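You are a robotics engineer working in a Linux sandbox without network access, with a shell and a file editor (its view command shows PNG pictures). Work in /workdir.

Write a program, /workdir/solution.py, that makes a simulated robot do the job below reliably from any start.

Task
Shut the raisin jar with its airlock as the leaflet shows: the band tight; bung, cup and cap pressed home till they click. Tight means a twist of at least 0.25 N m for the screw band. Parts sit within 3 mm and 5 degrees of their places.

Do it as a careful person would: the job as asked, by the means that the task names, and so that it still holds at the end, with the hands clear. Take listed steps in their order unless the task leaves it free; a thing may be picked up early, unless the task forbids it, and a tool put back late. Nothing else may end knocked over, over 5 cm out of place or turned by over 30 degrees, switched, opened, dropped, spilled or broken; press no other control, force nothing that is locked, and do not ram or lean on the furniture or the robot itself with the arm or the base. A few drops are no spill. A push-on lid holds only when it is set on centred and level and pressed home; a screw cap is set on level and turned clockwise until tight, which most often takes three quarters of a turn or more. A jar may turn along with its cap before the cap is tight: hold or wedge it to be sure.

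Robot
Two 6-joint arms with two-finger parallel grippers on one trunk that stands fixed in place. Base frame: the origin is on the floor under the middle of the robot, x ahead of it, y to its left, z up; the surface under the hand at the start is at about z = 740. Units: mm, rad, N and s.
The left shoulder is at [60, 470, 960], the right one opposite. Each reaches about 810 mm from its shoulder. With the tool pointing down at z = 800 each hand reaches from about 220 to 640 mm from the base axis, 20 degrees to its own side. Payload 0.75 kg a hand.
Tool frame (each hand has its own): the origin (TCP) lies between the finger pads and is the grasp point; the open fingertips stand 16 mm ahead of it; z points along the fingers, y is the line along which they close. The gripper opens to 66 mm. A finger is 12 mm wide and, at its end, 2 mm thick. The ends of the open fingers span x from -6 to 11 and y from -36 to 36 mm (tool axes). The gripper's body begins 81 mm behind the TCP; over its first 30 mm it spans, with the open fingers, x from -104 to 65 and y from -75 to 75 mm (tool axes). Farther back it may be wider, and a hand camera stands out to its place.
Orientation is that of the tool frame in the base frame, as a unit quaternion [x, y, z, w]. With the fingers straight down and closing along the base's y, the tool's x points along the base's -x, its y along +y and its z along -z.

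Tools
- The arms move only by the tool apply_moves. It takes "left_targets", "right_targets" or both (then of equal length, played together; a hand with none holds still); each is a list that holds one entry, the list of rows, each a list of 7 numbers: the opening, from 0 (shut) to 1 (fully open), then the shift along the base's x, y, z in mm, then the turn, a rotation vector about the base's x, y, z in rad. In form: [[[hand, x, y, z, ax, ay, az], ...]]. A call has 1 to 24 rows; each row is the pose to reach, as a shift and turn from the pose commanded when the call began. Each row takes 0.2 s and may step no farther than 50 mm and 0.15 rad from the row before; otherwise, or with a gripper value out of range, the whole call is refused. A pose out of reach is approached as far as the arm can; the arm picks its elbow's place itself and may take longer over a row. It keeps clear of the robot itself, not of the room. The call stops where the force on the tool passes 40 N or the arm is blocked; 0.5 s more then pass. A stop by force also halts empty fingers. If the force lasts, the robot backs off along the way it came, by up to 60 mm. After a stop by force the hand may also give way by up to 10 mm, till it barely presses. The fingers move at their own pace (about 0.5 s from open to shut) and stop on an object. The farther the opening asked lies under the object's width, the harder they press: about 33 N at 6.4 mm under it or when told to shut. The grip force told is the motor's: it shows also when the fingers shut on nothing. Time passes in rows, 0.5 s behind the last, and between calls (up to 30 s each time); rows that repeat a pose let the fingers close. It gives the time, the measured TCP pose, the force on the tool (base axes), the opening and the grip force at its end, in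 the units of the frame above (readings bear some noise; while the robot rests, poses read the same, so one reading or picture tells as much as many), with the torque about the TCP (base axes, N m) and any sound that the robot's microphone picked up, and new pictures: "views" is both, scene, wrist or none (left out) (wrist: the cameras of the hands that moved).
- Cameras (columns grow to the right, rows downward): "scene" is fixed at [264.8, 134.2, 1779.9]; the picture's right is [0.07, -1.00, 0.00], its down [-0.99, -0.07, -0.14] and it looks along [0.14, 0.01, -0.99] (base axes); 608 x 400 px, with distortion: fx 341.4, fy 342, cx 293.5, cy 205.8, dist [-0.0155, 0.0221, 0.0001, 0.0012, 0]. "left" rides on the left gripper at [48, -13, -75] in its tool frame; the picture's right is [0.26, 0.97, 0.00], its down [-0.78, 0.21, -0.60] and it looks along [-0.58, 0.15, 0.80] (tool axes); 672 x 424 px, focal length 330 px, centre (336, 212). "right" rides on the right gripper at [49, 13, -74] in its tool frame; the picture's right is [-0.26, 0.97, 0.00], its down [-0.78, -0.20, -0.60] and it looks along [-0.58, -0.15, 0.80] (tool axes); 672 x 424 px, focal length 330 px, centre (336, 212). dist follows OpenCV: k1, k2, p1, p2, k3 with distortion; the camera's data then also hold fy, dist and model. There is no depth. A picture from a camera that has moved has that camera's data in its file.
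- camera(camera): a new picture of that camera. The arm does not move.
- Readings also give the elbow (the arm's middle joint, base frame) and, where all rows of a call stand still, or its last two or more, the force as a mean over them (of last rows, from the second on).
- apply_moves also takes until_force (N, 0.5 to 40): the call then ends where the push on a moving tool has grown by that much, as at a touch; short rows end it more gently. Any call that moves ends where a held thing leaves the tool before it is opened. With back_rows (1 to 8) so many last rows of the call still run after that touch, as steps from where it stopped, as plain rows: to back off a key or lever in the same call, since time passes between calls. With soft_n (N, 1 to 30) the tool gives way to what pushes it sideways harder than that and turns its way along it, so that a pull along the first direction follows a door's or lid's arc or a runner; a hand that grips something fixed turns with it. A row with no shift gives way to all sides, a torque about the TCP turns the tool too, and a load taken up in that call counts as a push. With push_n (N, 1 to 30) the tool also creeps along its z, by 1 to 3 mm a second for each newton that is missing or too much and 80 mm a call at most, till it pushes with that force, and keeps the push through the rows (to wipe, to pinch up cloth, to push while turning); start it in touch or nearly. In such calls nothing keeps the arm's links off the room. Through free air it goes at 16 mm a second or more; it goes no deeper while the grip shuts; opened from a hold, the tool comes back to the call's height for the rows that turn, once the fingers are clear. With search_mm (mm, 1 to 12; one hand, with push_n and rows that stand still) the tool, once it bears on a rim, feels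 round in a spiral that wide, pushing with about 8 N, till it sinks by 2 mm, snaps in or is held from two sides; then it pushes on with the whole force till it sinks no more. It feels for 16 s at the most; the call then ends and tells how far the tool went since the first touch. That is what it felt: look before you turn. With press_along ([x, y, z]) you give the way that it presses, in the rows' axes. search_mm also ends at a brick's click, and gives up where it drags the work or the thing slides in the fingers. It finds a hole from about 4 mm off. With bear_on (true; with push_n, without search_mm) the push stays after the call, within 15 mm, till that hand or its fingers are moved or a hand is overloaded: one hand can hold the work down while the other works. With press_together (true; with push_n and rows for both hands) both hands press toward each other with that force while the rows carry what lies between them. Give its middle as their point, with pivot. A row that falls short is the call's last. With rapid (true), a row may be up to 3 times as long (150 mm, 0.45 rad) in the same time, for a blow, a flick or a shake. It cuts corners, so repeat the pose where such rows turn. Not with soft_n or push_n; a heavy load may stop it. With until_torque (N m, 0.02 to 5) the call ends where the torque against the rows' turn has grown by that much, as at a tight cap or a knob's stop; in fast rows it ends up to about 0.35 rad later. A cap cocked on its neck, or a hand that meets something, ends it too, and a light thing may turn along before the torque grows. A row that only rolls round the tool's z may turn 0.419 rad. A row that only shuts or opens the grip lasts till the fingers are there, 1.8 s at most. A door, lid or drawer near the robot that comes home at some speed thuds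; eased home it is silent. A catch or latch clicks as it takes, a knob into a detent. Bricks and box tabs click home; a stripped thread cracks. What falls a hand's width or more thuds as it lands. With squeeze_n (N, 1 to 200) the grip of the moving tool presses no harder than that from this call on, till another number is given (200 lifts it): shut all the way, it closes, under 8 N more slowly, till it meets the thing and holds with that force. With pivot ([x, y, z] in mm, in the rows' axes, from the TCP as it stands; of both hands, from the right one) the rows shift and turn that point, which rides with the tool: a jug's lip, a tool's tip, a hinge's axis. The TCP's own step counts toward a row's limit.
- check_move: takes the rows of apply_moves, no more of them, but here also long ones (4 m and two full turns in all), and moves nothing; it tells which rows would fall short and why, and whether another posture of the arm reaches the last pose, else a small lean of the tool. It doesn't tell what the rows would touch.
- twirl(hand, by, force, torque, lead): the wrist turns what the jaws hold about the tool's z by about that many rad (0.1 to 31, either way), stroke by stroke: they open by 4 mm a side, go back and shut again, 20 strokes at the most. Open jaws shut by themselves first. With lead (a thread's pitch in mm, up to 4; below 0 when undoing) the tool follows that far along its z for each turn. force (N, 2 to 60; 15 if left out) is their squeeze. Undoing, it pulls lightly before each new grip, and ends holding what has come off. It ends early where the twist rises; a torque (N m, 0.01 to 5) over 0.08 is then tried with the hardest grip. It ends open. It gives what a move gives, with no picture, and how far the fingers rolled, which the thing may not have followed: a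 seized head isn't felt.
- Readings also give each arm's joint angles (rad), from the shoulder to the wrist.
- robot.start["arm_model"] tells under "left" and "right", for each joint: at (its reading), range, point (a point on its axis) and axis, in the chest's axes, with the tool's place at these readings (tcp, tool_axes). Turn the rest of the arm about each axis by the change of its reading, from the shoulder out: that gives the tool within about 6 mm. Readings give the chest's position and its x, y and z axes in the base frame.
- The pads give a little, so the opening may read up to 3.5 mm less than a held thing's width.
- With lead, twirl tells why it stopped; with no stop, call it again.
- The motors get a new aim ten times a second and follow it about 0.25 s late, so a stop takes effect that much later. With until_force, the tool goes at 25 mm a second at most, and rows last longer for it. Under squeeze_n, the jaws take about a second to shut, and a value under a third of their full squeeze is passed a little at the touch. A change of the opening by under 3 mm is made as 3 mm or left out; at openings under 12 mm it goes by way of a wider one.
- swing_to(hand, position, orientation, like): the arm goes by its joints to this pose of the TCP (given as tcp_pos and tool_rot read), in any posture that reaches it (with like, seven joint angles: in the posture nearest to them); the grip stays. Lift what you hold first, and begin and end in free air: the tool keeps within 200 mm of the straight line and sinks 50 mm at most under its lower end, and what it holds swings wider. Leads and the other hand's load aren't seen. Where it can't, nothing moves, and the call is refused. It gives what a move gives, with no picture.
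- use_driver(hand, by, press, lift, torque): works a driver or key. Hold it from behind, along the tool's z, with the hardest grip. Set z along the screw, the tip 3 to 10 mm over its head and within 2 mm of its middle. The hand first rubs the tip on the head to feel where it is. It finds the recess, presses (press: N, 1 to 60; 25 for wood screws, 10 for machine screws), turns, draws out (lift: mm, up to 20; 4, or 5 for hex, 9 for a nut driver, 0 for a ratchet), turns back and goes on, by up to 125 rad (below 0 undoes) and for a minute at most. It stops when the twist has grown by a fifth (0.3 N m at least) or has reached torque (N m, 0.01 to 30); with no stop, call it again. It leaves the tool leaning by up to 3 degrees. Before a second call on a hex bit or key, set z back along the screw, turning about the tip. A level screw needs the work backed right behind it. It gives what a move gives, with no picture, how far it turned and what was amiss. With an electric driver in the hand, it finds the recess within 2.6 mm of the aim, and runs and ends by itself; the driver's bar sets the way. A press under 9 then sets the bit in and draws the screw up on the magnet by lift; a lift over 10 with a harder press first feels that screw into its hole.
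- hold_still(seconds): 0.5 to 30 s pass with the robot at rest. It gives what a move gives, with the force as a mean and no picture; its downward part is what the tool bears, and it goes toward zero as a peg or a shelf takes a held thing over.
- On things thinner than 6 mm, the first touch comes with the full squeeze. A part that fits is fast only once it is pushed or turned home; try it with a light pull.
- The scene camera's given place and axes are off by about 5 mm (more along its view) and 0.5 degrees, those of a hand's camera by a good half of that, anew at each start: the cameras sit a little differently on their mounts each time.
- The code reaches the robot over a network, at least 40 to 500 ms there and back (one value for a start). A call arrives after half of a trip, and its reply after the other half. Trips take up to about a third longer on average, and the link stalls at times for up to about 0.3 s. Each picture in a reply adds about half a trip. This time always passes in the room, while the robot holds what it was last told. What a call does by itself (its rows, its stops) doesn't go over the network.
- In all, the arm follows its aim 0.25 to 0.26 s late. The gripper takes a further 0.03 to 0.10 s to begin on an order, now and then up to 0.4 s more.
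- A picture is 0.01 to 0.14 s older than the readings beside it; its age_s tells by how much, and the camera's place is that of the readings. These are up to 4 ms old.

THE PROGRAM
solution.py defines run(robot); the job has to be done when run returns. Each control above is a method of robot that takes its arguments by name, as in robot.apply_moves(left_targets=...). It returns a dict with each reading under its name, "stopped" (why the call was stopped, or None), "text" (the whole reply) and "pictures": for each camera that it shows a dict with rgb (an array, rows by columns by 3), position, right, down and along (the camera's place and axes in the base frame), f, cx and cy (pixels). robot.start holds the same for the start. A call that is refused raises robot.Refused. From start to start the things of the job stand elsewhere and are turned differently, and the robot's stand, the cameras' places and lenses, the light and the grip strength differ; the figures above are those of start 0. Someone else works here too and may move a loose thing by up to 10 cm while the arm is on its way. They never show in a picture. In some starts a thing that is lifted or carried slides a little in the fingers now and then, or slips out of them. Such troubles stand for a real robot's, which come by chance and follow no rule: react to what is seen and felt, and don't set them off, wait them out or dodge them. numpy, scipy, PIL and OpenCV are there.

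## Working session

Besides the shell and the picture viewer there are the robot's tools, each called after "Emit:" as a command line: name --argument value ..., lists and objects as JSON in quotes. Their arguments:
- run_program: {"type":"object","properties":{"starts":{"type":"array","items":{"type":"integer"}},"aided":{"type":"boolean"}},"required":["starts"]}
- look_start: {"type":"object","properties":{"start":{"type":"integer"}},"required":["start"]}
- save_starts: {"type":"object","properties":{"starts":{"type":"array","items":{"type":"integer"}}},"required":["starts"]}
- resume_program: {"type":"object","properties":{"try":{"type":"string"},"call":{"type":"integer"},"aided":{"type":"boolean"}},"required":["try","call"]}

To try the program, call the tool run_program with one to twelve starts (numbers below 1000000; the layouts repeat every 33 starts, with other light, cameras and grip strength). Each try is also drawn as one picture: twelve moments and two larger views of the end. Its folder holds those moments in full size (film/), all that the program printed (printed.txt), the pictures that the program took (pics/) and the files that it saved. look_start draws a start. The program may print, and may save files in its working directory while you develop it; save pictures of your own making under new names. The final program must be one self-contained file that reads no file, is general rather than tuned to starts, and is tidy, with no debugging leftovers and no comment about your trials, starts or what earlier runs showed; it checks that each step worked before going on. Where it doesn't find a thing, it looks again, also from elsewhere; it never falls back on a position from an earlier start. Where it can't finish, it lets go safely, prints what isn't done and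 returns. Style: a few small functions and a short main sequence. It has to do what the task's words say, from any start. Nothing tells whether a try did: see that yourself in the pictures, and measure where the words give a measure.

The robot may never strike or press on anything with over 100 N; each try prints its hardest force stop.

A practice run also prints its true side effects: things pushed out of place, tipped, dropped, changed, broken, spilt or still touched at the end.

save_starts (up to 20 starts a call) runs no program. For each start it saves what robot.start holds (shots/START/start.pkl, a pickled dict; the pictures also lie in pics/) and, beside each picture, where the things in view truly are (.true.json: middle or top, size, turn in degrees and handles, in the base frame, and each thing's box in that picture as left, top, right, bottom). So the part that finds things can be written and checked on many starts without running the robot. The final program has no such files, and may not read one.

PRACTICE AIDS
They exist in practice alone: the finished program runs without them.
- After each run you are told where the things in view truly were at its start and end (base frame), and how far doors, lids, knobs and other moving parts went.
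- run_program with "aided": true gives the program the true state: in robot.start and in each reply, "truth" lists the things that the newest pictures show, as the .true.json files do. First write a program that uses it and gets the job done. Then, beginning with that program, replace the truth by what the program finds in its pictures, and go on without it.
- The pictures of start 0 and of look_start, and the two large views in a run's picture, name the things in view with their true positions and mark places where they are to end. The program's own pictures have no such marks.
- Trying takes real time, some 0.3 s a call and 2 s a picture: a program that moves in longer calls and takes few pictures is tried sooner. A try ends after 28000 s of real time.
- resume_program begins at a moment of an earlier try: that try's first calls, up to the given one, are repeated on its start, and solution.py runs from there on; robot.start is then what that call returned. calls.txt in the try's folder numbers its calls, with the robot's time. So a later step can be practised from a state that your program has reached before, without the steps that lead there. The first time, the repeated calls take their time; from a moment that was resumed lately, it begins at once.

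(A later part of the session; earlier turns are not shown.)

```bash
cd /workdir; cat src/j_*.py; cat harness.py
```

```text
def blocked(bench, site):
    """The parts that could not be taken in their turn if the jar stood at this site."""
    return {name for i, name in enumerate(ENTER) if name not in bench.mounted and not any(grasps(bench.supposing(list(ENTER)[:i], jar=site), name))}


def jar_site(bench):
    """Where the jar should stand, for a hand to work on it from straight above and get at every part: (place, grasp, parts in the way)."""
    jar, parts = bench.things['jar'].pos, set(bench.loose()) - {'jar'}
    places = np.vstack([jar, table_grid((260, 620), (-320, 320), 20)])
    cost, in_way, near = .012 * np.linalg.norm(places - jar, axis=1) + 3., {}, np.min([distance(s, places) for s in SHOULDER], 0)
    cost += 100 * ((bench.room(places, PARTS) < 55) | (near > 530)) + .015 * abs(near - 480)
    for name in parts:
        at, radius = centre(name, bench.things[name]), PARTS[name].radius
        in_way[name] = (from_line(at, jar, places) < radius + 52) | (np.linalg.norm(places - at, axis=1) < radius + 66)
        lean = np.min([np.maximum(distance(s, places) - 540, distance(s, at) - 585) for s in SHOULDER], 0)
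        cost += in_way[name] * (100 if name == 'block' else 2.5) + (name != 'block') * np.clip(lean / 100, 0, 2) ** 2 / 2
        in_way[name][0] = False
    cost[0] = 0 if near[0] < 555 else 100
    holds, fixed, best = list(kinds(grasps(bench, 'jar'))), {n for n in parts - {'block'} if not any(grasps(bench, n))}, (100,)
    for i in np.argsort(cost)[:40]:
        if cost[i] >= best[0]:
            break
        grasp = hold_for(bench, 'jar', places[i], holds)
        lane = {name for name in parts if in_way[name][i]}
        if (grasp or i == 0) and not lane & fixed:
            stuck = blocked(bench, places[i]) - lane
            best = min(best, (cost[i] + 2.5 * len(stuck) + 15 * len(stuck & fixed), i, grasp, sorted(lane | stuck - fixed)))
    if len(best) == 1:
        raise Setback('the jar cannot be brought into reach')
    return places[best[1]], best[2] if best[1] else None, best[3]


def bring_jar(bench):
    """Move the jar and the parts round it, as far as need be."""
    site, grasp, in_way = jar_site(bench)
    if in_way:
        set_aside(bench, in_way[0], site)
    elif grasp:
        slide(bench, 'jar', grasp, site)
    else:
        bench.site = site


AT_FIRST = [((14, 14, 7), .04), ((22, 22, 14), .05)]


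def see_held(hand, view, slack):
    """The held part's pose. It can slide and turn between the fingers, by about `slack` mm or more."""
    name, held = hand.held
    bounds = [((s, .25 * s + .6, s), (.02 + .005 * s, .015 + .014 * s, .025)) for s in (1, 4, 9) if s >= slack]
    pose = fit_wider(view, part_shape(name), hand.world(held), bounds, max(.3, .8 * held.quality), hand.rot)
    if pose.quality < .13:
        raise Setback(f'the {name} has shifted in the fingers')
    hand.held, view.solids = (name, hand.local(pose)), [(PARTS[name].tubes, pose)]
    return pose


def see_both(bench, hand, jar, first=False):
    """The held part and the jar by it, from one picture."""
    view, bounds = hand.look(), [((8, 8, 6), .02) if 'seal' in bench.mounted else ((12, 12, 9), .03)]
    pose, jar = see_held(hand, view, 4 if first else 1), fit_wider(view, jar_shape(bench.mounted), jar, AT_FIRST if first else bounds, .3)
    if jar.quality < (.19 if first else .14):
        raise Setback('the jar is not where it was')
    return pose, jar


def beside(bench, hand, R):
    """Hold the part beside the jar's mouth, in line with its axis, and see where the jar stands."""
    name, top = hand.held[0], top_of(bench.mounted)
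    jar = hand.expect(bench.things['jar'], top)
    for look, clear in enumerate((28, 14, 14)):
        held = hand.held[1]
        R = between(R @ held.axis, jar.axis) @ R
        asides = [-30 * unit(R[:, 2] * [1, 1, 0])] if name == 'cup' else [R[:, 1] * (aside * hand.mirror + held.pos[1]) for aside in (52, -52)]
        target = max(jar.pos + (top + clear) * jar.axis + asides, key=lambda target: min(.42, ik(hand.side, target - R @ held.pos, R)[2]))
        if look:
            hand.settle(target - R @ held.pos, R, 2, 1)
        else:
            carry(bench, hand, R, target)
        pose, jar = see_both(bench, hand, jar, not look)
        hand.learn(jar.axis)
        if np.linalg.norm(np.cross(pose.axis, jar.axis)) < .022:
            break
    return jar, R


ENTER = dict(weight=92, seal=112, disc=115, band=112, bung=127, cup=132, bell=189, cap=200)
PLAY = dict(weight=12, seal=16, disc=12, band=9, bung=5, cup=6, bell=8, cap=4)


def insert(bench, hand, R):
    """Bring the held part over the jar, line it up by sight and lower it into its seat."""
    name, above = hand.held[0], top_of(bench.mounted) + 8
    for each in bench.hands:
        each.clicked = False
    jar, R = beside(bench, hand, R)
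    for attempt in range(12):
        aside = rz(2.4 * attempt)[:, 0] * .55 * max(0, attempt - 1) ** .5
        for look in range(4):
            R = between(R @ hand.held[1].axis, jar.axis) @ R
            hand.settle(jar.pos + above * jar.axis + aside - R @ hand.held[1].pos, R, .7, 3)
            pose, jar = see_both(bench, hand, jar)
            error = jar.pos + ENTER[name] * jar.axis + aside - pose.pos
            if np.linalg.norm(np.cross(error, jar.axis)) < 1:
                break
        hand.advance(error - jar.axis * (name != 'bell') * 7)
        if hand.clicked:
            return
        pose, jar = see_both(bench, hand, jar)
        if (pose.pos - jar.pos) @ jar.axis - ENTER[name] < PLAY[name]:
            return
        hand.shift(hand.up * 25)
    raise Setback(f'the {name} does not go in')


def press(hand, forces):
    """Push straight down, harder each time, till something snaps in."""
    (p, R), start, before = hand.aim, hand.pos, hand.clicked
    for force in forces:
        here = p + hand.up * ((hand.pos - start) @ hand.up)
        hand.follow([hand.pressing(here, R, -force * hand.up)], step=2.5)
        if hand.clicked and not before:
            break
    hand.follow([(p + hand.up * ((hand.pos - start) @ hand.up + 7), R)], step=5)


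def way_to_jar(bench, name):
    """A grasp by which a part can be taken and stood upright on the jar, and the tool's turn there; or None."""
    seat, posts = bench.things['jar'].pos + UP * (ENTER[name] + 15 * (name == 'weight')), bench.posts('jar')
    for grasp in kinds(grasps(bench, name)):
        if grasp.grip is not BY_STEM and grasp.held.axis[0] > dict(cup=0, bell=-.3, cap=-.3).get(name, -.55):
            upright, far = between(grasp.rot @ grasp.held.axis, UP) @ grasp.rot, seat + 12 * rz(bearing(grasp.hand.side, seat))[:, 0]
            R = best_spin(grasp.hand, grasp.held, upright, far, grasp.grip.release, posts + [*(far - seat)[:2], 0, 0], 50)
            if R is not None:
                return grasp, R


def put_on(bench, hand, R):
    name = hand.held[0]
    insert(bench, hand, R)
    if name == 'band':
        press(hand, (10,))
    let_go(hand)
    bench.mounted.append(name)


def mount(bench, name):
    """Take a part from the table and put it in its place on the jar."""
    way = not fallen(name, bench.things[name]) and way_to_jar(bench, name)
    if not way:
        return set_aside(bench, name, bench.things['jar'].pos)
    pick(bench, name, way[0])
    put_on(bench, way[0].hand, way[1])


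def look_down(bench, name, roll=0.):
    """See the jar's topmost part from straight above, the fingers open: the part's pose and the tool's turn."""
    hand, part, top = bench.screwer, PARTS[name], top_of(bench.mounted)
    jar = hand.expect(bench.things['jar'], top)
    R = between(UP, jar.axis) @ tool_rot(bearing(hand.side, jar.pos)) @ rz(roll)
    over, R = raised(hand.side, jar.pos + (top + 46) * jar.axis, R)
    hand.jaws(JAWS)
    if np.linalg.norm(hand.pos - over) > 60:
        travel(hand, over, R, bench.posts())
    hand.follow(sweep(hand.side, hand.aim, (over + UP * 15, R)))
    hand.settle(over, R, 3, 1)
    view, bounds = bench.look(hand), [((14, 14, 7), .06), ((12, 12, 5), .16), ((22, 22, 10), .05)]
    if name in ('weight', 'cup', 'bell', 'cap'):
        jar, bounds = fit_wider(view, jar_shape(bench.mounted), jar, AT_FIRST, .3), [(2, .02), (5, .08)]
    pose = fit_wider(view, part_shape(name), Pose(jar.pos + part.seat * jar.axis, jar.axis), bounds, .44 if name in ('seal', 'disc', 'cap') else .33)
    if pose.quality < .2 or not shows(view, name, pose):
        bench.doubt(name)
        raise Setback(f'the {name} is not to be seen on the jar')
    bench.things['jar'] = Pose(centre(name, pose) - hand.offset * [1, 1, 0])
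    return pose, R


def see_seated(bench, name):
    """Make sure that a part which only has to lie in its place does so."""
    look_down(bench, name)
    return True


def reseat(bench, name, pose, R):
    """Lift a part that lies askew on the jar by its high side, and put it in again."""
    hand, grip = bench.screwer, GRIPS[name]
    pose, R = look_down(bench, name, max(np.linspace(-2.6, 2.6, 14), key=lambda roll: hand.mirror * (R @ rz(roll))[:, 1] @ (pose.axis - hand.up)))
    hand.jaws(grip.opening)
    take(bench, name, Grasp(hand, grip, R, None), pose, R, 20 * hand.up)
    bench.mounted.remove(name)
    put_on(bench, hand, R)


def true_up(bench, name):
    """Centre the seal or the disc by shutting the fingers round it and the jar's neck, which is as wide, from two sides."""
    hand = bench.screwer
    pose, R = look_down(bench, name)
    for _ in range(2):
        reach_for(bench, hand, name, Grip(110 - PARTS[name].seat, point=(0, 0, 14)), pose, R, 26 * hand.up)
        for roll in (0, 1.57):
            hand.follow([(hand.aim[0], R @ rz(roll))])
            hand.jaws(0, squeeze_n=12)
            hand.jaws(JAWS)
        hand.shift(hand.up * 45)
        pose, R = look_down(bench, name)
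        if np.linalg.norm(np.cross(pose.axis, hand.up)) < .045:
            return True
    reseat(bench, name, pose, R)


def stroke(hand):
    """Turn the gripped band clockwise, pressing the jar on the table: how far it went, and whether it is tight."""
    (p, R), start = hand.aim, hand.pos
    p1, R1 = hand.pressing(p, R, -21 * hand.up)
    hand.follow([(p1, R1)], step=3)
    for turned in np.arange(1, 10) * .6:
        hand.follow([(p1 - hand.up * .6 * turned, R1 @ rz(turned))])
        sunk, twist = (start - hand.pos) @ hand.up, hand.twist
        if twist > .42 or sunk > 10:
            break
    hand.follow([(p + hand.up * (7 - sunk), R @ rz(turned - .03))], step=5)
    return turned, twist > .42 and sunk < 13


def screw(bench, name):
    """Turn the band till it is tight, and still is when gripped anew."""
    hand = bench.screwer
    for attempt in range(14):
        band, R = look_down(bench, name, -2.7 + .1 * (attempt % 3))
        hand.learn(band.axis)
        reach_for(bench, hand, name, GRIPS[name]._replace(height=12), band, between(-R[:, 2], hand.up) @ R, 24 * hand.up)
        shut_on(hand, name, GRIPS[name])
        turned, tight = stroke(hand)
        hand.jaws(JAWS)
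        hand.shift(hand.up * 55)
        if tight and turned < 1:
            return True
    raise Setback('the band does not get tight')


def press_home(bench, name):
    """Press the topmost part down with the fingertips till it clicks."""
    hand, top = bench.screwer, PARTS[name].tubes[-1][3]
    pose, R = look_down(bench, name)
    hand.jaws(dict(bung=14, cup=16, cap=18)[name], squeeze_n=200)
    reach_for(bench, hand, name, Grip(top + 4, point=(2.6, 0, 16)), pose, R, 6 * hand.up)
    lower(hand, 14)
    press(hand, (8, 13, 18) if bench.clicked else (8, 13, 18, 22, 26, 29, 32))
    hand.shift(hand.up * 40)
    if not bench.clicked:
        raise Setback(f'the {name} does not click')
    return True


def look_around(bench, name):
    """Look for a thing with the hands' cameras, from two places each."""
    for hand in bench.hands:
        for x, heading in ((300, .5), (470, 1.4)):
            travel(hand, np.array([x, -230. * hand.mirror, 1010]), tool_rot(heading * hand.mirror), bench.posts())
            for width in 0, JAWS:
                hand.jaws(width)
                bench.notice(bench.look(hand), name, bench.things[name].quality)
        bench.park()


def found(bench, name):
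    if bench.things[name].quality < .25 or len(bench.misses[name]) > 1:
        look_around(bench, name)
    return bench.things[name].quality > .17 / (1 + bench.doubted.count(name))


def clear_away(bench):
    """Put back what a setback has left in a hand, and take the hands out of the way."""
    for hand in bench.hands:
        if hand.held and not holds(hand, hand.grasp.grip):
            name, held = hand.held
            hand.held, bench.things[name] = None, resting(name, centre(name, hand.world(held)) - hand.offset * [1, 1, 0], UP)
            bench.upset.add(name)
            if name != 'jar' and np.linalg.norm(centre(name, bench.things[name]) - bench.things['jar'].pos) < 35:
                bench.mounted.append(name)
        elif hand.held and hand.held[0] in ('jar', 'block'):
            lower(hand, 50)
            let_go(hand)
        elif hand.held:
            put_down(bench, hand, hand.grasp.rot, bench.things[hand.held[0]].pos)
        if not hand.opening:
            hand.jaws(hand.width + 10)
    bench.park()
    return True


def get_ready(bench):
    for hand in bench.hands:
        for roll in (0, .4, -.4):
            hand.swing(hand.rest[0], hand.rest[1] @ rz(roll))
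            if hand.calibrate():
                break
    return True


FINISH = dict(weight=see_seated, seal=true_up, disc=true_up, band=screw, bung=press_home, cup=press_home, bell=see_seated, cap=press_home)


def work_on(bench, name):
    """Look at the table and do the next thing that this part needs. True when it is on the jar and fast."""
    clear_away(bench)
    bench.survey()
    if not found(bench, 'jar'):
        raise Setback('the jar is not to be found')
    if name in bench.mounted:
        return FINISH[name](bench, name)
    if 'band' not in bench.mounted and (bench.site is None or np.linalg.norm(bench.site - bench.things['jar'].pos) > 30):
        bring_jar(bench)
    elif found(bench, name):
        mount(bench, name)
    else:
        bench.mounted.append(name)
        raise Setback(f'the {name} is not on the table')
    bench.tried = []


def persist(step, bench, *names):
    """Repeat a step till it is done, or has gone wrong too often."""
    setbacks = 0
    for _ in range(24):
        try:
            if step(bench, *names):
                return True
        except (Setback, bench.robot.Refused) as why:
            print(why)
            setbacks += 1
            if setbacks > 7:
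                break
    return False


def run(robot):
    bench, undone = Bench(robot), list(FINISH)
    persist(get_ready, bench)
    while undone and persist(work_on, bench, undone[0]):
        undone.pop(0)
    persist(clear_away, bench)
    if undone:
        print('Not done:', ', '.join(undone))
"""dev only: records every call, replays a record, logs the solution's functions"""
import pickle, os, sys, time, traceback, numpy as np, cv2
from vis import NAME
np.set_printoptions(precision=1, suppress=True, linewidth=220)
class Done(BaseException): pass
def pack(r):
    r = dict(r); r['pictures'] = {k: dict(p, rgb=cv2.imencode('.png', p['rgb'], [cv2.IMWRITE_PNG_COMPRESSION, 1])[1]) for k, p in (r.get('pictures') or {}).items()}; return r
def unpack(r):
    r = dict(r); r['pictures'] = {k: dict(p, rgb=cv2.imdecode(p['rgb'], 1)) for k, p in r['pictures'].items()}; return r
def load(path):
    out = []
    with open(path, 'rb') as f:
        while True:
            try: out.append(pickle.load(f))
            except Exception: return out
class Proxy:
    def __init__(s, robot, tape=None, upto=0, strict=True):
        s.robot, s.n, s.tape, s.upto, s.T, s.strict = robot, 0, tape, upto, {}, strict
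        s.Refused = robot.Refused if robot else type('Refused', (Exception,), {})
        s.start = unpack(tape[0][2]) if tape else robot.start
        s.resumed = robot and not tape and 'left' not in (s.start.get('pictures') or {})
        if s.resumed:
            pics = {k: robot.camera(camera=k) for k in ('left', 'right', 'scene')}; s.start = robot.hold_still(seconds=.5)
            s.start['pictures'] = {k: r['pictures'][k] for k, r in pics.items()}; s.start['truth'] = [t for r in pics.values() for t in r.get('truth') or []]
        s.fits = open('fits.pkl' if robot else '/workdir/tmp/fits.pkl', 'wb')
        s.rec = open('tape.pkl', 'wb') if robot else None; s.out = open('out.txt', 'w') if robot else open('/workdir/tmp/out.txt', 'w'); s.keep('start', {}, s.start)
    def keep(s, name, k, r):
        if s.rec: pickle.dump((name, k, pack(r)), s.rec); s.rec.flush()
        for t in r.get('truth') or []: s.T[t['name']] = t
    def say(s, *a): print(f'[{s.n}]', *a, file=s.out, flush=True)
    def tr(s, n):
        t = s.T.get(NAME[n]); return f"<{n} {t['centre'][0]:.0f},{t['centre'][1]:.0f} z{t['foot_top_z'][0]:.0f}-{t['foot_top_z'][1]:.0f} yaw{t['yaw']:.0f} tilt{t['tilt']}>" if t else ''
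    def __getattr__(s, name):
        def call(**k):
            s.n += 1
            if s.tape and s.n <= s.upto:
                if s.n >= len(s.tape): raise Done
                n0, k0, r = s.tape[s.n]; r = unpack(r)
                if n0 != name or k0.keys() != k.keys(): s.say('DIVERGED', n0, name); raise Done
                for key in k:
                    if 'targets' in key and (np.shape(k0[key]) != np.shape(k[key]) or abs(np.array(k0[key]) - k[key]).max() > .3): s.say('differs')
            elif s.robot is None: raise Done
            else: r = getattr(s.robot, name)(**k)
            s.keep(name, k, r); return r
        return call
def watch(G, P):
    say = P.say; G['VIEWS'] = []
    def wrap(owner, name, after=None, before=None):
        f = owner[name] if isinstance(owner, dict) else getattr(owner, name)
        def g(*a, **k):
            if before: before(*a, **k)
            r = f(*a, **k)
            if after: after(r, *a, **k)
            return r
        owner.__setitem__(name, g) if isinstance(owner, dict) else setattr(owner, name, g)
    def named(shape):
        for n, p in G['PARTS'].items():
            if p.tubes and list(shape.tubes) == list(p.tubes): return n
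        return 'jar'
    def fitted(r, view, shape, guess, reach, *a, **k):
        n = named(shape); top = 118 * (n == 'jar'); at = lambda p: p.pos + top * p.axis
        say(f'  fit {n} r{np.max(reach)}', at(r), 'd', at(r) - at(guess), 'ax', np.degrees(r.axis[:2]) if r.axis[2] > .9 else r.axis.round(2).tolist(), f'q{r.quality:.2f}', P.tr(n))
        new = G.get('LAST') is not view; G['LAST'] = view; png = lambda im: cv2.imencode('.png', im, [cv2.IMWRITE_PNG_COMPRESSION, 1])[1]
        pickle.dump(dict(call=P.n, name=n, who=sys._getframe(2 + (sys._getframe(2).f_code.co_name == 'fit_wider')).f_code.co_name, first=sys._getframe(2).f_locals.get('first'), caller=sys._getframe(3).f_code.co_name, shape=tuple(shape), guess=tuple(guess), args=(reach, *a), pose=tuple(r), solids=[(t, tuple(p)) for t, p in view.solids], truth=P.T.get(NAME[n]),
                         view=new and dict(rgb=png(view.rgb), open=png(view.open), eye=view.eye, axes=view.axes, f=view.f, mid=view.mid)), P.fits); P.fits.flush()
    def played(r, arm, poses, **how):
        extra = {k: v for k, v in r.items() if not k.startswith(('left', 'right', 'chest')) and k not in ('time_s', 'text', 'stopped', 'truth', 'pictures', 'stops so far')}
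        who = sys._getframe(2).f_code.co_name; who2 = sys._getframe(3).f_code.co_name
        if how or r['stopped'] or extra or who2 in ('press', 'screw', 'stroke'):
            say(f"  {who}/{who2} t{r['time_s']}", arm.pos, 'aim', arm.aim[0], 'F', r[arm.side + '_force'], 'T', r[arm.side + '_torque'], f"w{arm.width} q5 {r[arm.side + '_joint angles'][-1]:.2f}", how or '', (r['stopped'] or '')[:90], extra or '')
    def settled(r, arm, p, R, *a, **k): say("  settle err", arm.pos - p, f"{np.degrees(np.linalg.norm(G['rotvec'](arm.rot @ R.T))):.1f}deg")
    def surveyed(r, b, *a):
        say('survey', ' '.join(f"{n}:{p.quality:.2f}" + (f"({np.linalg.norm(G['centre'](n, p)[:2] - P.T[NAME[n]]['centre'][:2]):.0f})" if NAME[n] in P.T else '') for n, p in b.things.items() if n not in b.mounted), *[P.tr(n) for n in ['jar'] + b.mounted[-2:]])
    wrap(G, 'fit', fitted); wrap(G['Arm'], 'play', played); wrap(G['Arm'], 'settle', settled); wrap(G['Bench'], 'survey', surveyed)
    wrap(G['Hand'], 'calibrate', lambda r, h: say('calibrate', h.side, r, h.askew))
    wrap(G, 'pick', None, lambda b, n, g: say('PICK', n, g.grip.height, g.hand.side, 'q', np.round(G['ik'](g.hand.side, G['grip_at'](g.hand, g.grip, b.things[n], g.rot), g.rot), 2).tolist(), f'tilt {np.degrees(np.arccos(-g.rot[2, 2])):.0f} yz {np.degrees(g.rot[2, 1]):.0f} skew {np.degrees(g.rot[:, 1] @ b.things[n].axis):.0f}'))
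    wrap(G, 'jar_site', lambda r, b: say('site', b.things['jar'].pos, '->', r[0], r[1] and r[1].hand.side, r[2]))
    def both(r, b, h, j, *a):
        if a: return
        pose, jar = r; n = h.held[0]; d = G['between'](jar.axis, G['UP']) @ (pose.pos + (G['PARTS'][n].tubes[-1][3] / 2) * pose.axis - jar.pos); t, tj = P.T.get(NAME[n]), P.T.get(NAME['jar'])
        e = np.array(t['centre']) - tj['centre'] + [0, 0, 59] if t and tj else d * np.nan
        say(f'  BOTH {n} rel', d, 'true', e, 'err', G['rz'](-G['bearing'](h.side, h.pos)) @ (d - e), f"tilt {np.degrees(np.linalg.norm(np.cross(pose.axis, jar.axis))):.1f}/{t and t['tilt']} q {pose.quality:.2f} {jar.quality:.2f} z {h.pos[2]:.1f}")
    wrap(G, 'see_both', both)
    wrap(G['Arm'], 'advance', lambda r, h, by, *a: say(f'  ADV {sys._getframe(2).f_code.co_name} by', by, f'left {r:.1f}', 'at', h.pos))
    wrap(G, 'pick', lambda r, b, n, g: say('  held', g.hand.held[1].pos, np.degrees(g.hand.held[1].axis), g.hand.width))
    for f in ('insert', 'beside', 'screw', 'set_aside', 'press', 'let_go', 'stroke', 'true_up', 'press_home', 'see_seated', 'look_around', 'reseat'):
        if f in G: wrap(G, f, lambda r, *a, f=f, **k: f in ('press', 'screw', 'stroke') and say(f, '->', a[0].clicked if f == 'press' else r), lambda *a, f=f, **k: say(f.upper(), *[x for x in a if isinstance(x, str)]))
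    def preload(r, b, robot):
        jar = np.array(P.T[NAME['jar']]['centre']); on = [n for n in ('weight', 'seal', 'disc', 'band', 'bung', 'cup', 'bell', 'cap') if NAME[n] not in P.T or P.T[NAME[n]]['centre'][2] > 825]
        b.mounted = on; b.things['jar'] = G['Pose'](np.r_[jar[:2], 740])
        for n in on[:len(on) - int(os.path.exists('/workdir/tmp/back') and open('/workdir/tmp/back').read())]: del G['FINISH'][n]
        say('PRELOAD', on)
    if P.resumed or 'left_joint angles' in P.start and P.start['time_s'] > 20: wrap(G['Bench'], '__init__', preload)
    def shown(r, v, n, pose):
        ri, ro, _, top = G['PARTS'][n].tubes[-1]; px = v.project(pose.pos + G['circle']((ri + ro) / 2, top) @ G['between'](G['UP'], pose.axis).T); o = v.at(v.open, px) > 0
        say(f'  shows {n} {r}', np.median(v.at(v.tints, px)[o], 0).round(2).tolist(), f"like{G['likeness'](v.at(v.tints, px), G['PARTS'][n].colour, .6, 1.7)[o].mean():.2f}")
    wrap(G, 'shows', shown)
    def looked(r, b, n, *a): say(f'  DOWN {n} tilt {np.degrees(np.linalg.norm(np.cross(r[0].axis, b.screwer.up))):.1f} q{r[0].quality:.2f} z{r[0].pos[2] - 740 - b.screwer.offset[2]:.1f}', P.tr(n), P.tr('jar'))
    if 'look_down' in G: wrap(G, 'look_down', looked)
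    wrap(G['Hand'], 'look', lambda r, h, *a, **k: sys._getframe(2).f_code.co_name == 'true_up' and say('  SHUT', P.tr(sys._getframe(2).f_locals['name']), P.tr('jar')))
    G['FINISH'].update({n: G[f.__name__] for n, f in G['FINISH'].items()})
    init = G['Setback'].__init__
    G['Setback'].__init__ = lambda s, why: (say('SETBACK', why), Exception.__init__(s, why))[1]
def drive(G, main, robot, resume=None):
    P = Proxy(robot, load(f'/workdir/runs/{resume[0]}/tape.pkl'), resume[1]) if resume else Proxy(robot)
    watch(G, P)
    try: main(P)
    except Done: pass
    except Exception: P.say(traceback.format_exc()); print(traceback.format_exc()[-600:])
    P.say('END', *[P.tr(n) for n in NAME]); return P
```

```bash
cd /workdir; cat tmp/jo3.py; cat dry.py; cat dry.sh; cat sm.py; cat lg.sh; cat ed.py
```

```text
import sys; sys.path.insert(0,'.')
from lib import *
D=pickle.load(open('tmp/jo.pkl','rb'))
def levers(side,q,P):
    p,R=fk(side,q); J=[]
    for e in np.eye(6):
        p1,R1=fk(side,q+1e-4*e); w=rotvec(R1@R.T)*1e4; J.append(np.r_[(p1-p)*1e4+np.cross(w,P-p),np.cross(w,UP)[:2]])
    return np.array(J).T
def run(sig,off,noise,show=False,Q=0):
    rng=np.random.default_rng(0); PO=[]
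    E=[];S=[];A=[];SA=[];X=[];H=[]
    for run,rows in D.items():
        for side in SHOULDER:
            x=np.zeros(9); C=np.diag(np.r_[sig,off]**2); o=np.zeros(3); pl=UP
            sc=np.r_[rng.normal(0,8,2),0]
            for k,r in enumerate(r for r in rows if r['side']==side):
                J=np.c_[levers(side,r['q'],r['seen']),np.eye(5,3)]; y=np.r_[r['seen']-r['true']+sc+np.r_[rng.normal(0,2,2),0],r['axis'][:2]]; e=y-J@x; C=C+np.diag(np.r_[sig,off*0]**2)*Q
                N=np.diag(np.r_[noise[0],noise[0],noise[1],[noise[2] if r['wide'] else .5]*2]**2); K=C@J.T@np.linalg.inv(J@C@J.T+N); x=x+K@e; C=C-K@J@C
                b=bearing(side,r['seen']); r['wide'] and PO.append(np.linalg.norm((y-J@x)[3:]))
                if k: 
                    E.append(e[:3]); S.append(y[:3]-o); H.append(r['tilt']>38)
                    if r['wide']: A.append(np.linalg.norm(e[3:])); SA.append(np.linalg.norm(y[3:]-(rz(b)@pl)[:2]))
                if r['who']=='sight': o+=.7*(y[:3]-o)
                if r['wide']: pl=unit(.8*rz(-b)@r['axis']+.2*pl)
            if k>8: X.append(x)
    E,S,H=np.array(E),np.array(S),np.array(H); pc=lambda v:np.percentile(v,[50,90,98,100]).round(1)
    if show:
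        print('simple xy',pc(np.hypot(*S[:,:2].T)),'z',pc(abs(S[:,2])),'ax',pc(np.degrees(SA)),'tilted',pc(np.linalg.norm(S[H],axis=1))); X=np.array(X); print('mean',np.degrees(X[:,:6].mean(0)),X[:,6:].mean(0),'sd',np.degrees(X[:,:6].std(0)),X[:,6:].std(0))
    print('joints xy',pc(np.hypot(*E[:,:2].T)),'z',pc(abs(E[:,2])),'ax',pc(np.degrees(A)),'tilted',pc(np.linalg.norm(E[H],axis=1)),'post',pc(np.degrees(PO)))

sg=np.array([.01,.008,.012,.03,.025,.03])
run(sg,np.array([10,10,3.]),(3,2,.01),1)
for Q in (.01,.03,.1): run(sg,np.array([10,10,3.]),(3,2,.01),Q=Q)
for n in ((3,2,.005),(5,3,.006),(3,2,.02)): run(sg,np.array([10,10,3.]),n,Q=.03)
"""plans every layout offline, without a robot"""
import sys,time
from lib import *
import lib
from t13 import layout
G=lib.__dict__
def dry(s):
    t0=time.time()
    st=pickle.load(open(f'shots/{s}/start.pkl','rb')); L=layout(s)
    for k in range(34,70,33):
        pass
    rb=type('R',(),{'start':st})(); b=Bench.__new__(Bench); b.hands=[Hand(rb,sd) for sd in SHOULDER]; b.mounted=[]; b.things={}; out=[]; b.misses={n:[] for n in PARTS}
    for n,t in L.items():
        if t:
            c=np.r_[t['centre'][:2],740.]; h=np.radians(t['yaw'])
            b.things[n]=resting(n,c-14*rz(h)[:,0]*(n=="cup"),-rz(h)[:,0] if n=="cup" else UP)
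    if 'jar' not in b.things: return print(s,'no jar')
    y0=L['block']['centre'][1] if L['block'] else -170; x0=L['block']['centre'][0] if L['block'] else 590; C=b.CELLS
    clutter=C[~((C[:,0]>x0-300)&(C[:,0]<x0+125)&(C[:,1]>y0-100)&(C[:,1]<y0+415))]
    b.things.setdefault('block',Pose(np.array([x0,y0,740.])))
    for n in PARTS: b.things.setdefault(n,Pose(np.array([400.,480,740])))
    def paint():
        b.clutter=clutter
    def pick_(bench,n,g):
        g.hand.held=(n,g.held); out.append(f"{n}:{g.hand.side[0]}{np.degrees(np.arccos(-g.rot[2,2])):.0f}"+(f"/h{g.grip.height}r{np.degrees(g.rot[2,1]):.0f}s{np.degrees(g.rot[:,1]@b.things[n].axis):.0f}" if n=='cup' else ''))
    def slide_(bench,n,g,p): pick_(bench,n,g); b.things[n]=Pose(p); out.append('MOVED')
    def put_(bench,h,R,t): n,held=h.held; b.things[n]=Pose(t,R@held.axis); out.append('ASIDE')
    def ins_(bench,h,R): out[-1]+=f">{np.degrees(np.arccos(-R[2,2])):.0f}" if h.held[0]=='cup' else ''
    G.update(slide=slide_,pick=pick_,put_down=put_,insert=ins_,press=lambda *a:0,let_go=lambda *a:0)
    b.upset=set(); b.site=None; b.nudged=False; b.tried=[]; paint()
    for name in FINISH:
        for _ in range(12):
            try:
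                if name in b.mounted: break
                if b.site is None: bring_jar(b)
                else: mount(b,name)
            except StopIteration: pass
            except Setback as w: out.append(f'FAIL({w})'); b.mounted.append(name); b.site=b.things['jar'].pos; break
        else: out.append('LOOP'); b.mounted.append(name)
    print(s,' '.join(out),f'{time.time()-t0:.0f}s',flush=True)
for s in map(int,sys.argv[1:]): dry(s)
(timeout 550 python3 dry.py $(seq 0 2 32) > tmp/d0.txt 2>&1 & timeout 550 python3 dry.py $(seq 1 2 32) > tmp/d1.txt 2>&1; wait); sort -n tmp/d0.txt tmp/d1.txt | sed -E 's/weight/w/g; s/ ASIDE/!/g; s/ MOVED/!/g; s/ [a-z]*:[lr](0|8|16)( |$)/\2/g; s/ [a-z]*:[lr](0|8|16)( |$)/\2/g; s/ [a-z]*:[lr](0|8|16)( |$)/\2/g; s/r-?0s/s/g; s/s-?0//g'
"""sm.py RUNPREFIX : one line per try"""
import sys,glob,re
SEAT=dict(weight=832,seal=852,disc=855,band=846,bung=867,cup=871,bell=913,cap=938)
for f in sum((sorted(glob.glob(f'runs/{a}*/out.txt')) for a in sys.argv[1:]),[]):
    L=open(f).read().splitlines(); end=L[-1]; P={m[0]:tuple(map(float,m[1:])) for m in re.findall(r'<(\w+) (-?\d+),(-?\d+) z(-?\d+)-(-?\d+) yaw-?\d+ tilt(\d+)>',end)}
    bad=[f"{n}({P[n][2]:.0f},t{P[n][4]:.0f})" if n in P else n for n,z in SEAT.items() if n not in P or abs(P[n][2]-z)>1.5 or P[n][4]>4]
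    t=[m for l in L for m in re.findall(r' t(\d+)\.\d',l)]
    print(f[5:-8],'OK' if not bad else 'BAD '+' '.join(bad[:3]),f"t{t[-1] if t else ''}",'snaps',sum('snap' in l for l in L),'strokes',sum('stroke ->' in l for l in L),'|',' ; '.join(re.sub(r'\] SETBACK (the |stopped in row \d+ )?',' ',l)[1:48] for l in L if 'SETBACK' in l or 'Error' in l)[:330])
#!/bin/bash
# lg.sh RUN [from-pattern] [egrep] : compact log
sed 's/{.until_force.: [0-9]*}//; s/stopped in row \([0-9]*\) ([a-z]* hand): \(.\{0,30\}\).*;/STOP\1 \2;/; s/stopped in row \([0-9]*\) ([a-z]* hand): \(.\{0,25\}\)[^{]*/STOP\1 \2/; s/  */ /g' /workdir/runs/$1/out.txt | awk "/${2:-.}/{f=1} f" | grep -E "${3:-PICK|BOTH|SETBACK|press -|stroke -|DOWN|SHUT|Trace|Error|END|site|SET_}" | cut -c1-${W:-170}
def sub(p,a,b):
    p='src/'+p if not p.endswith('harness.py') else p; s=open(p).read(); assert a in s,(p,a); open(p,'w').write(s.replace(a,b))
def cut(p,a,b,new):
    p='src/'+p if not p.endswith('harness.py') else p; s=open(p).read(); i=s.index(a); j=s.index(b,i) if b else len(s); open(p,'w').write(s[:i]+new+s[j:])
```

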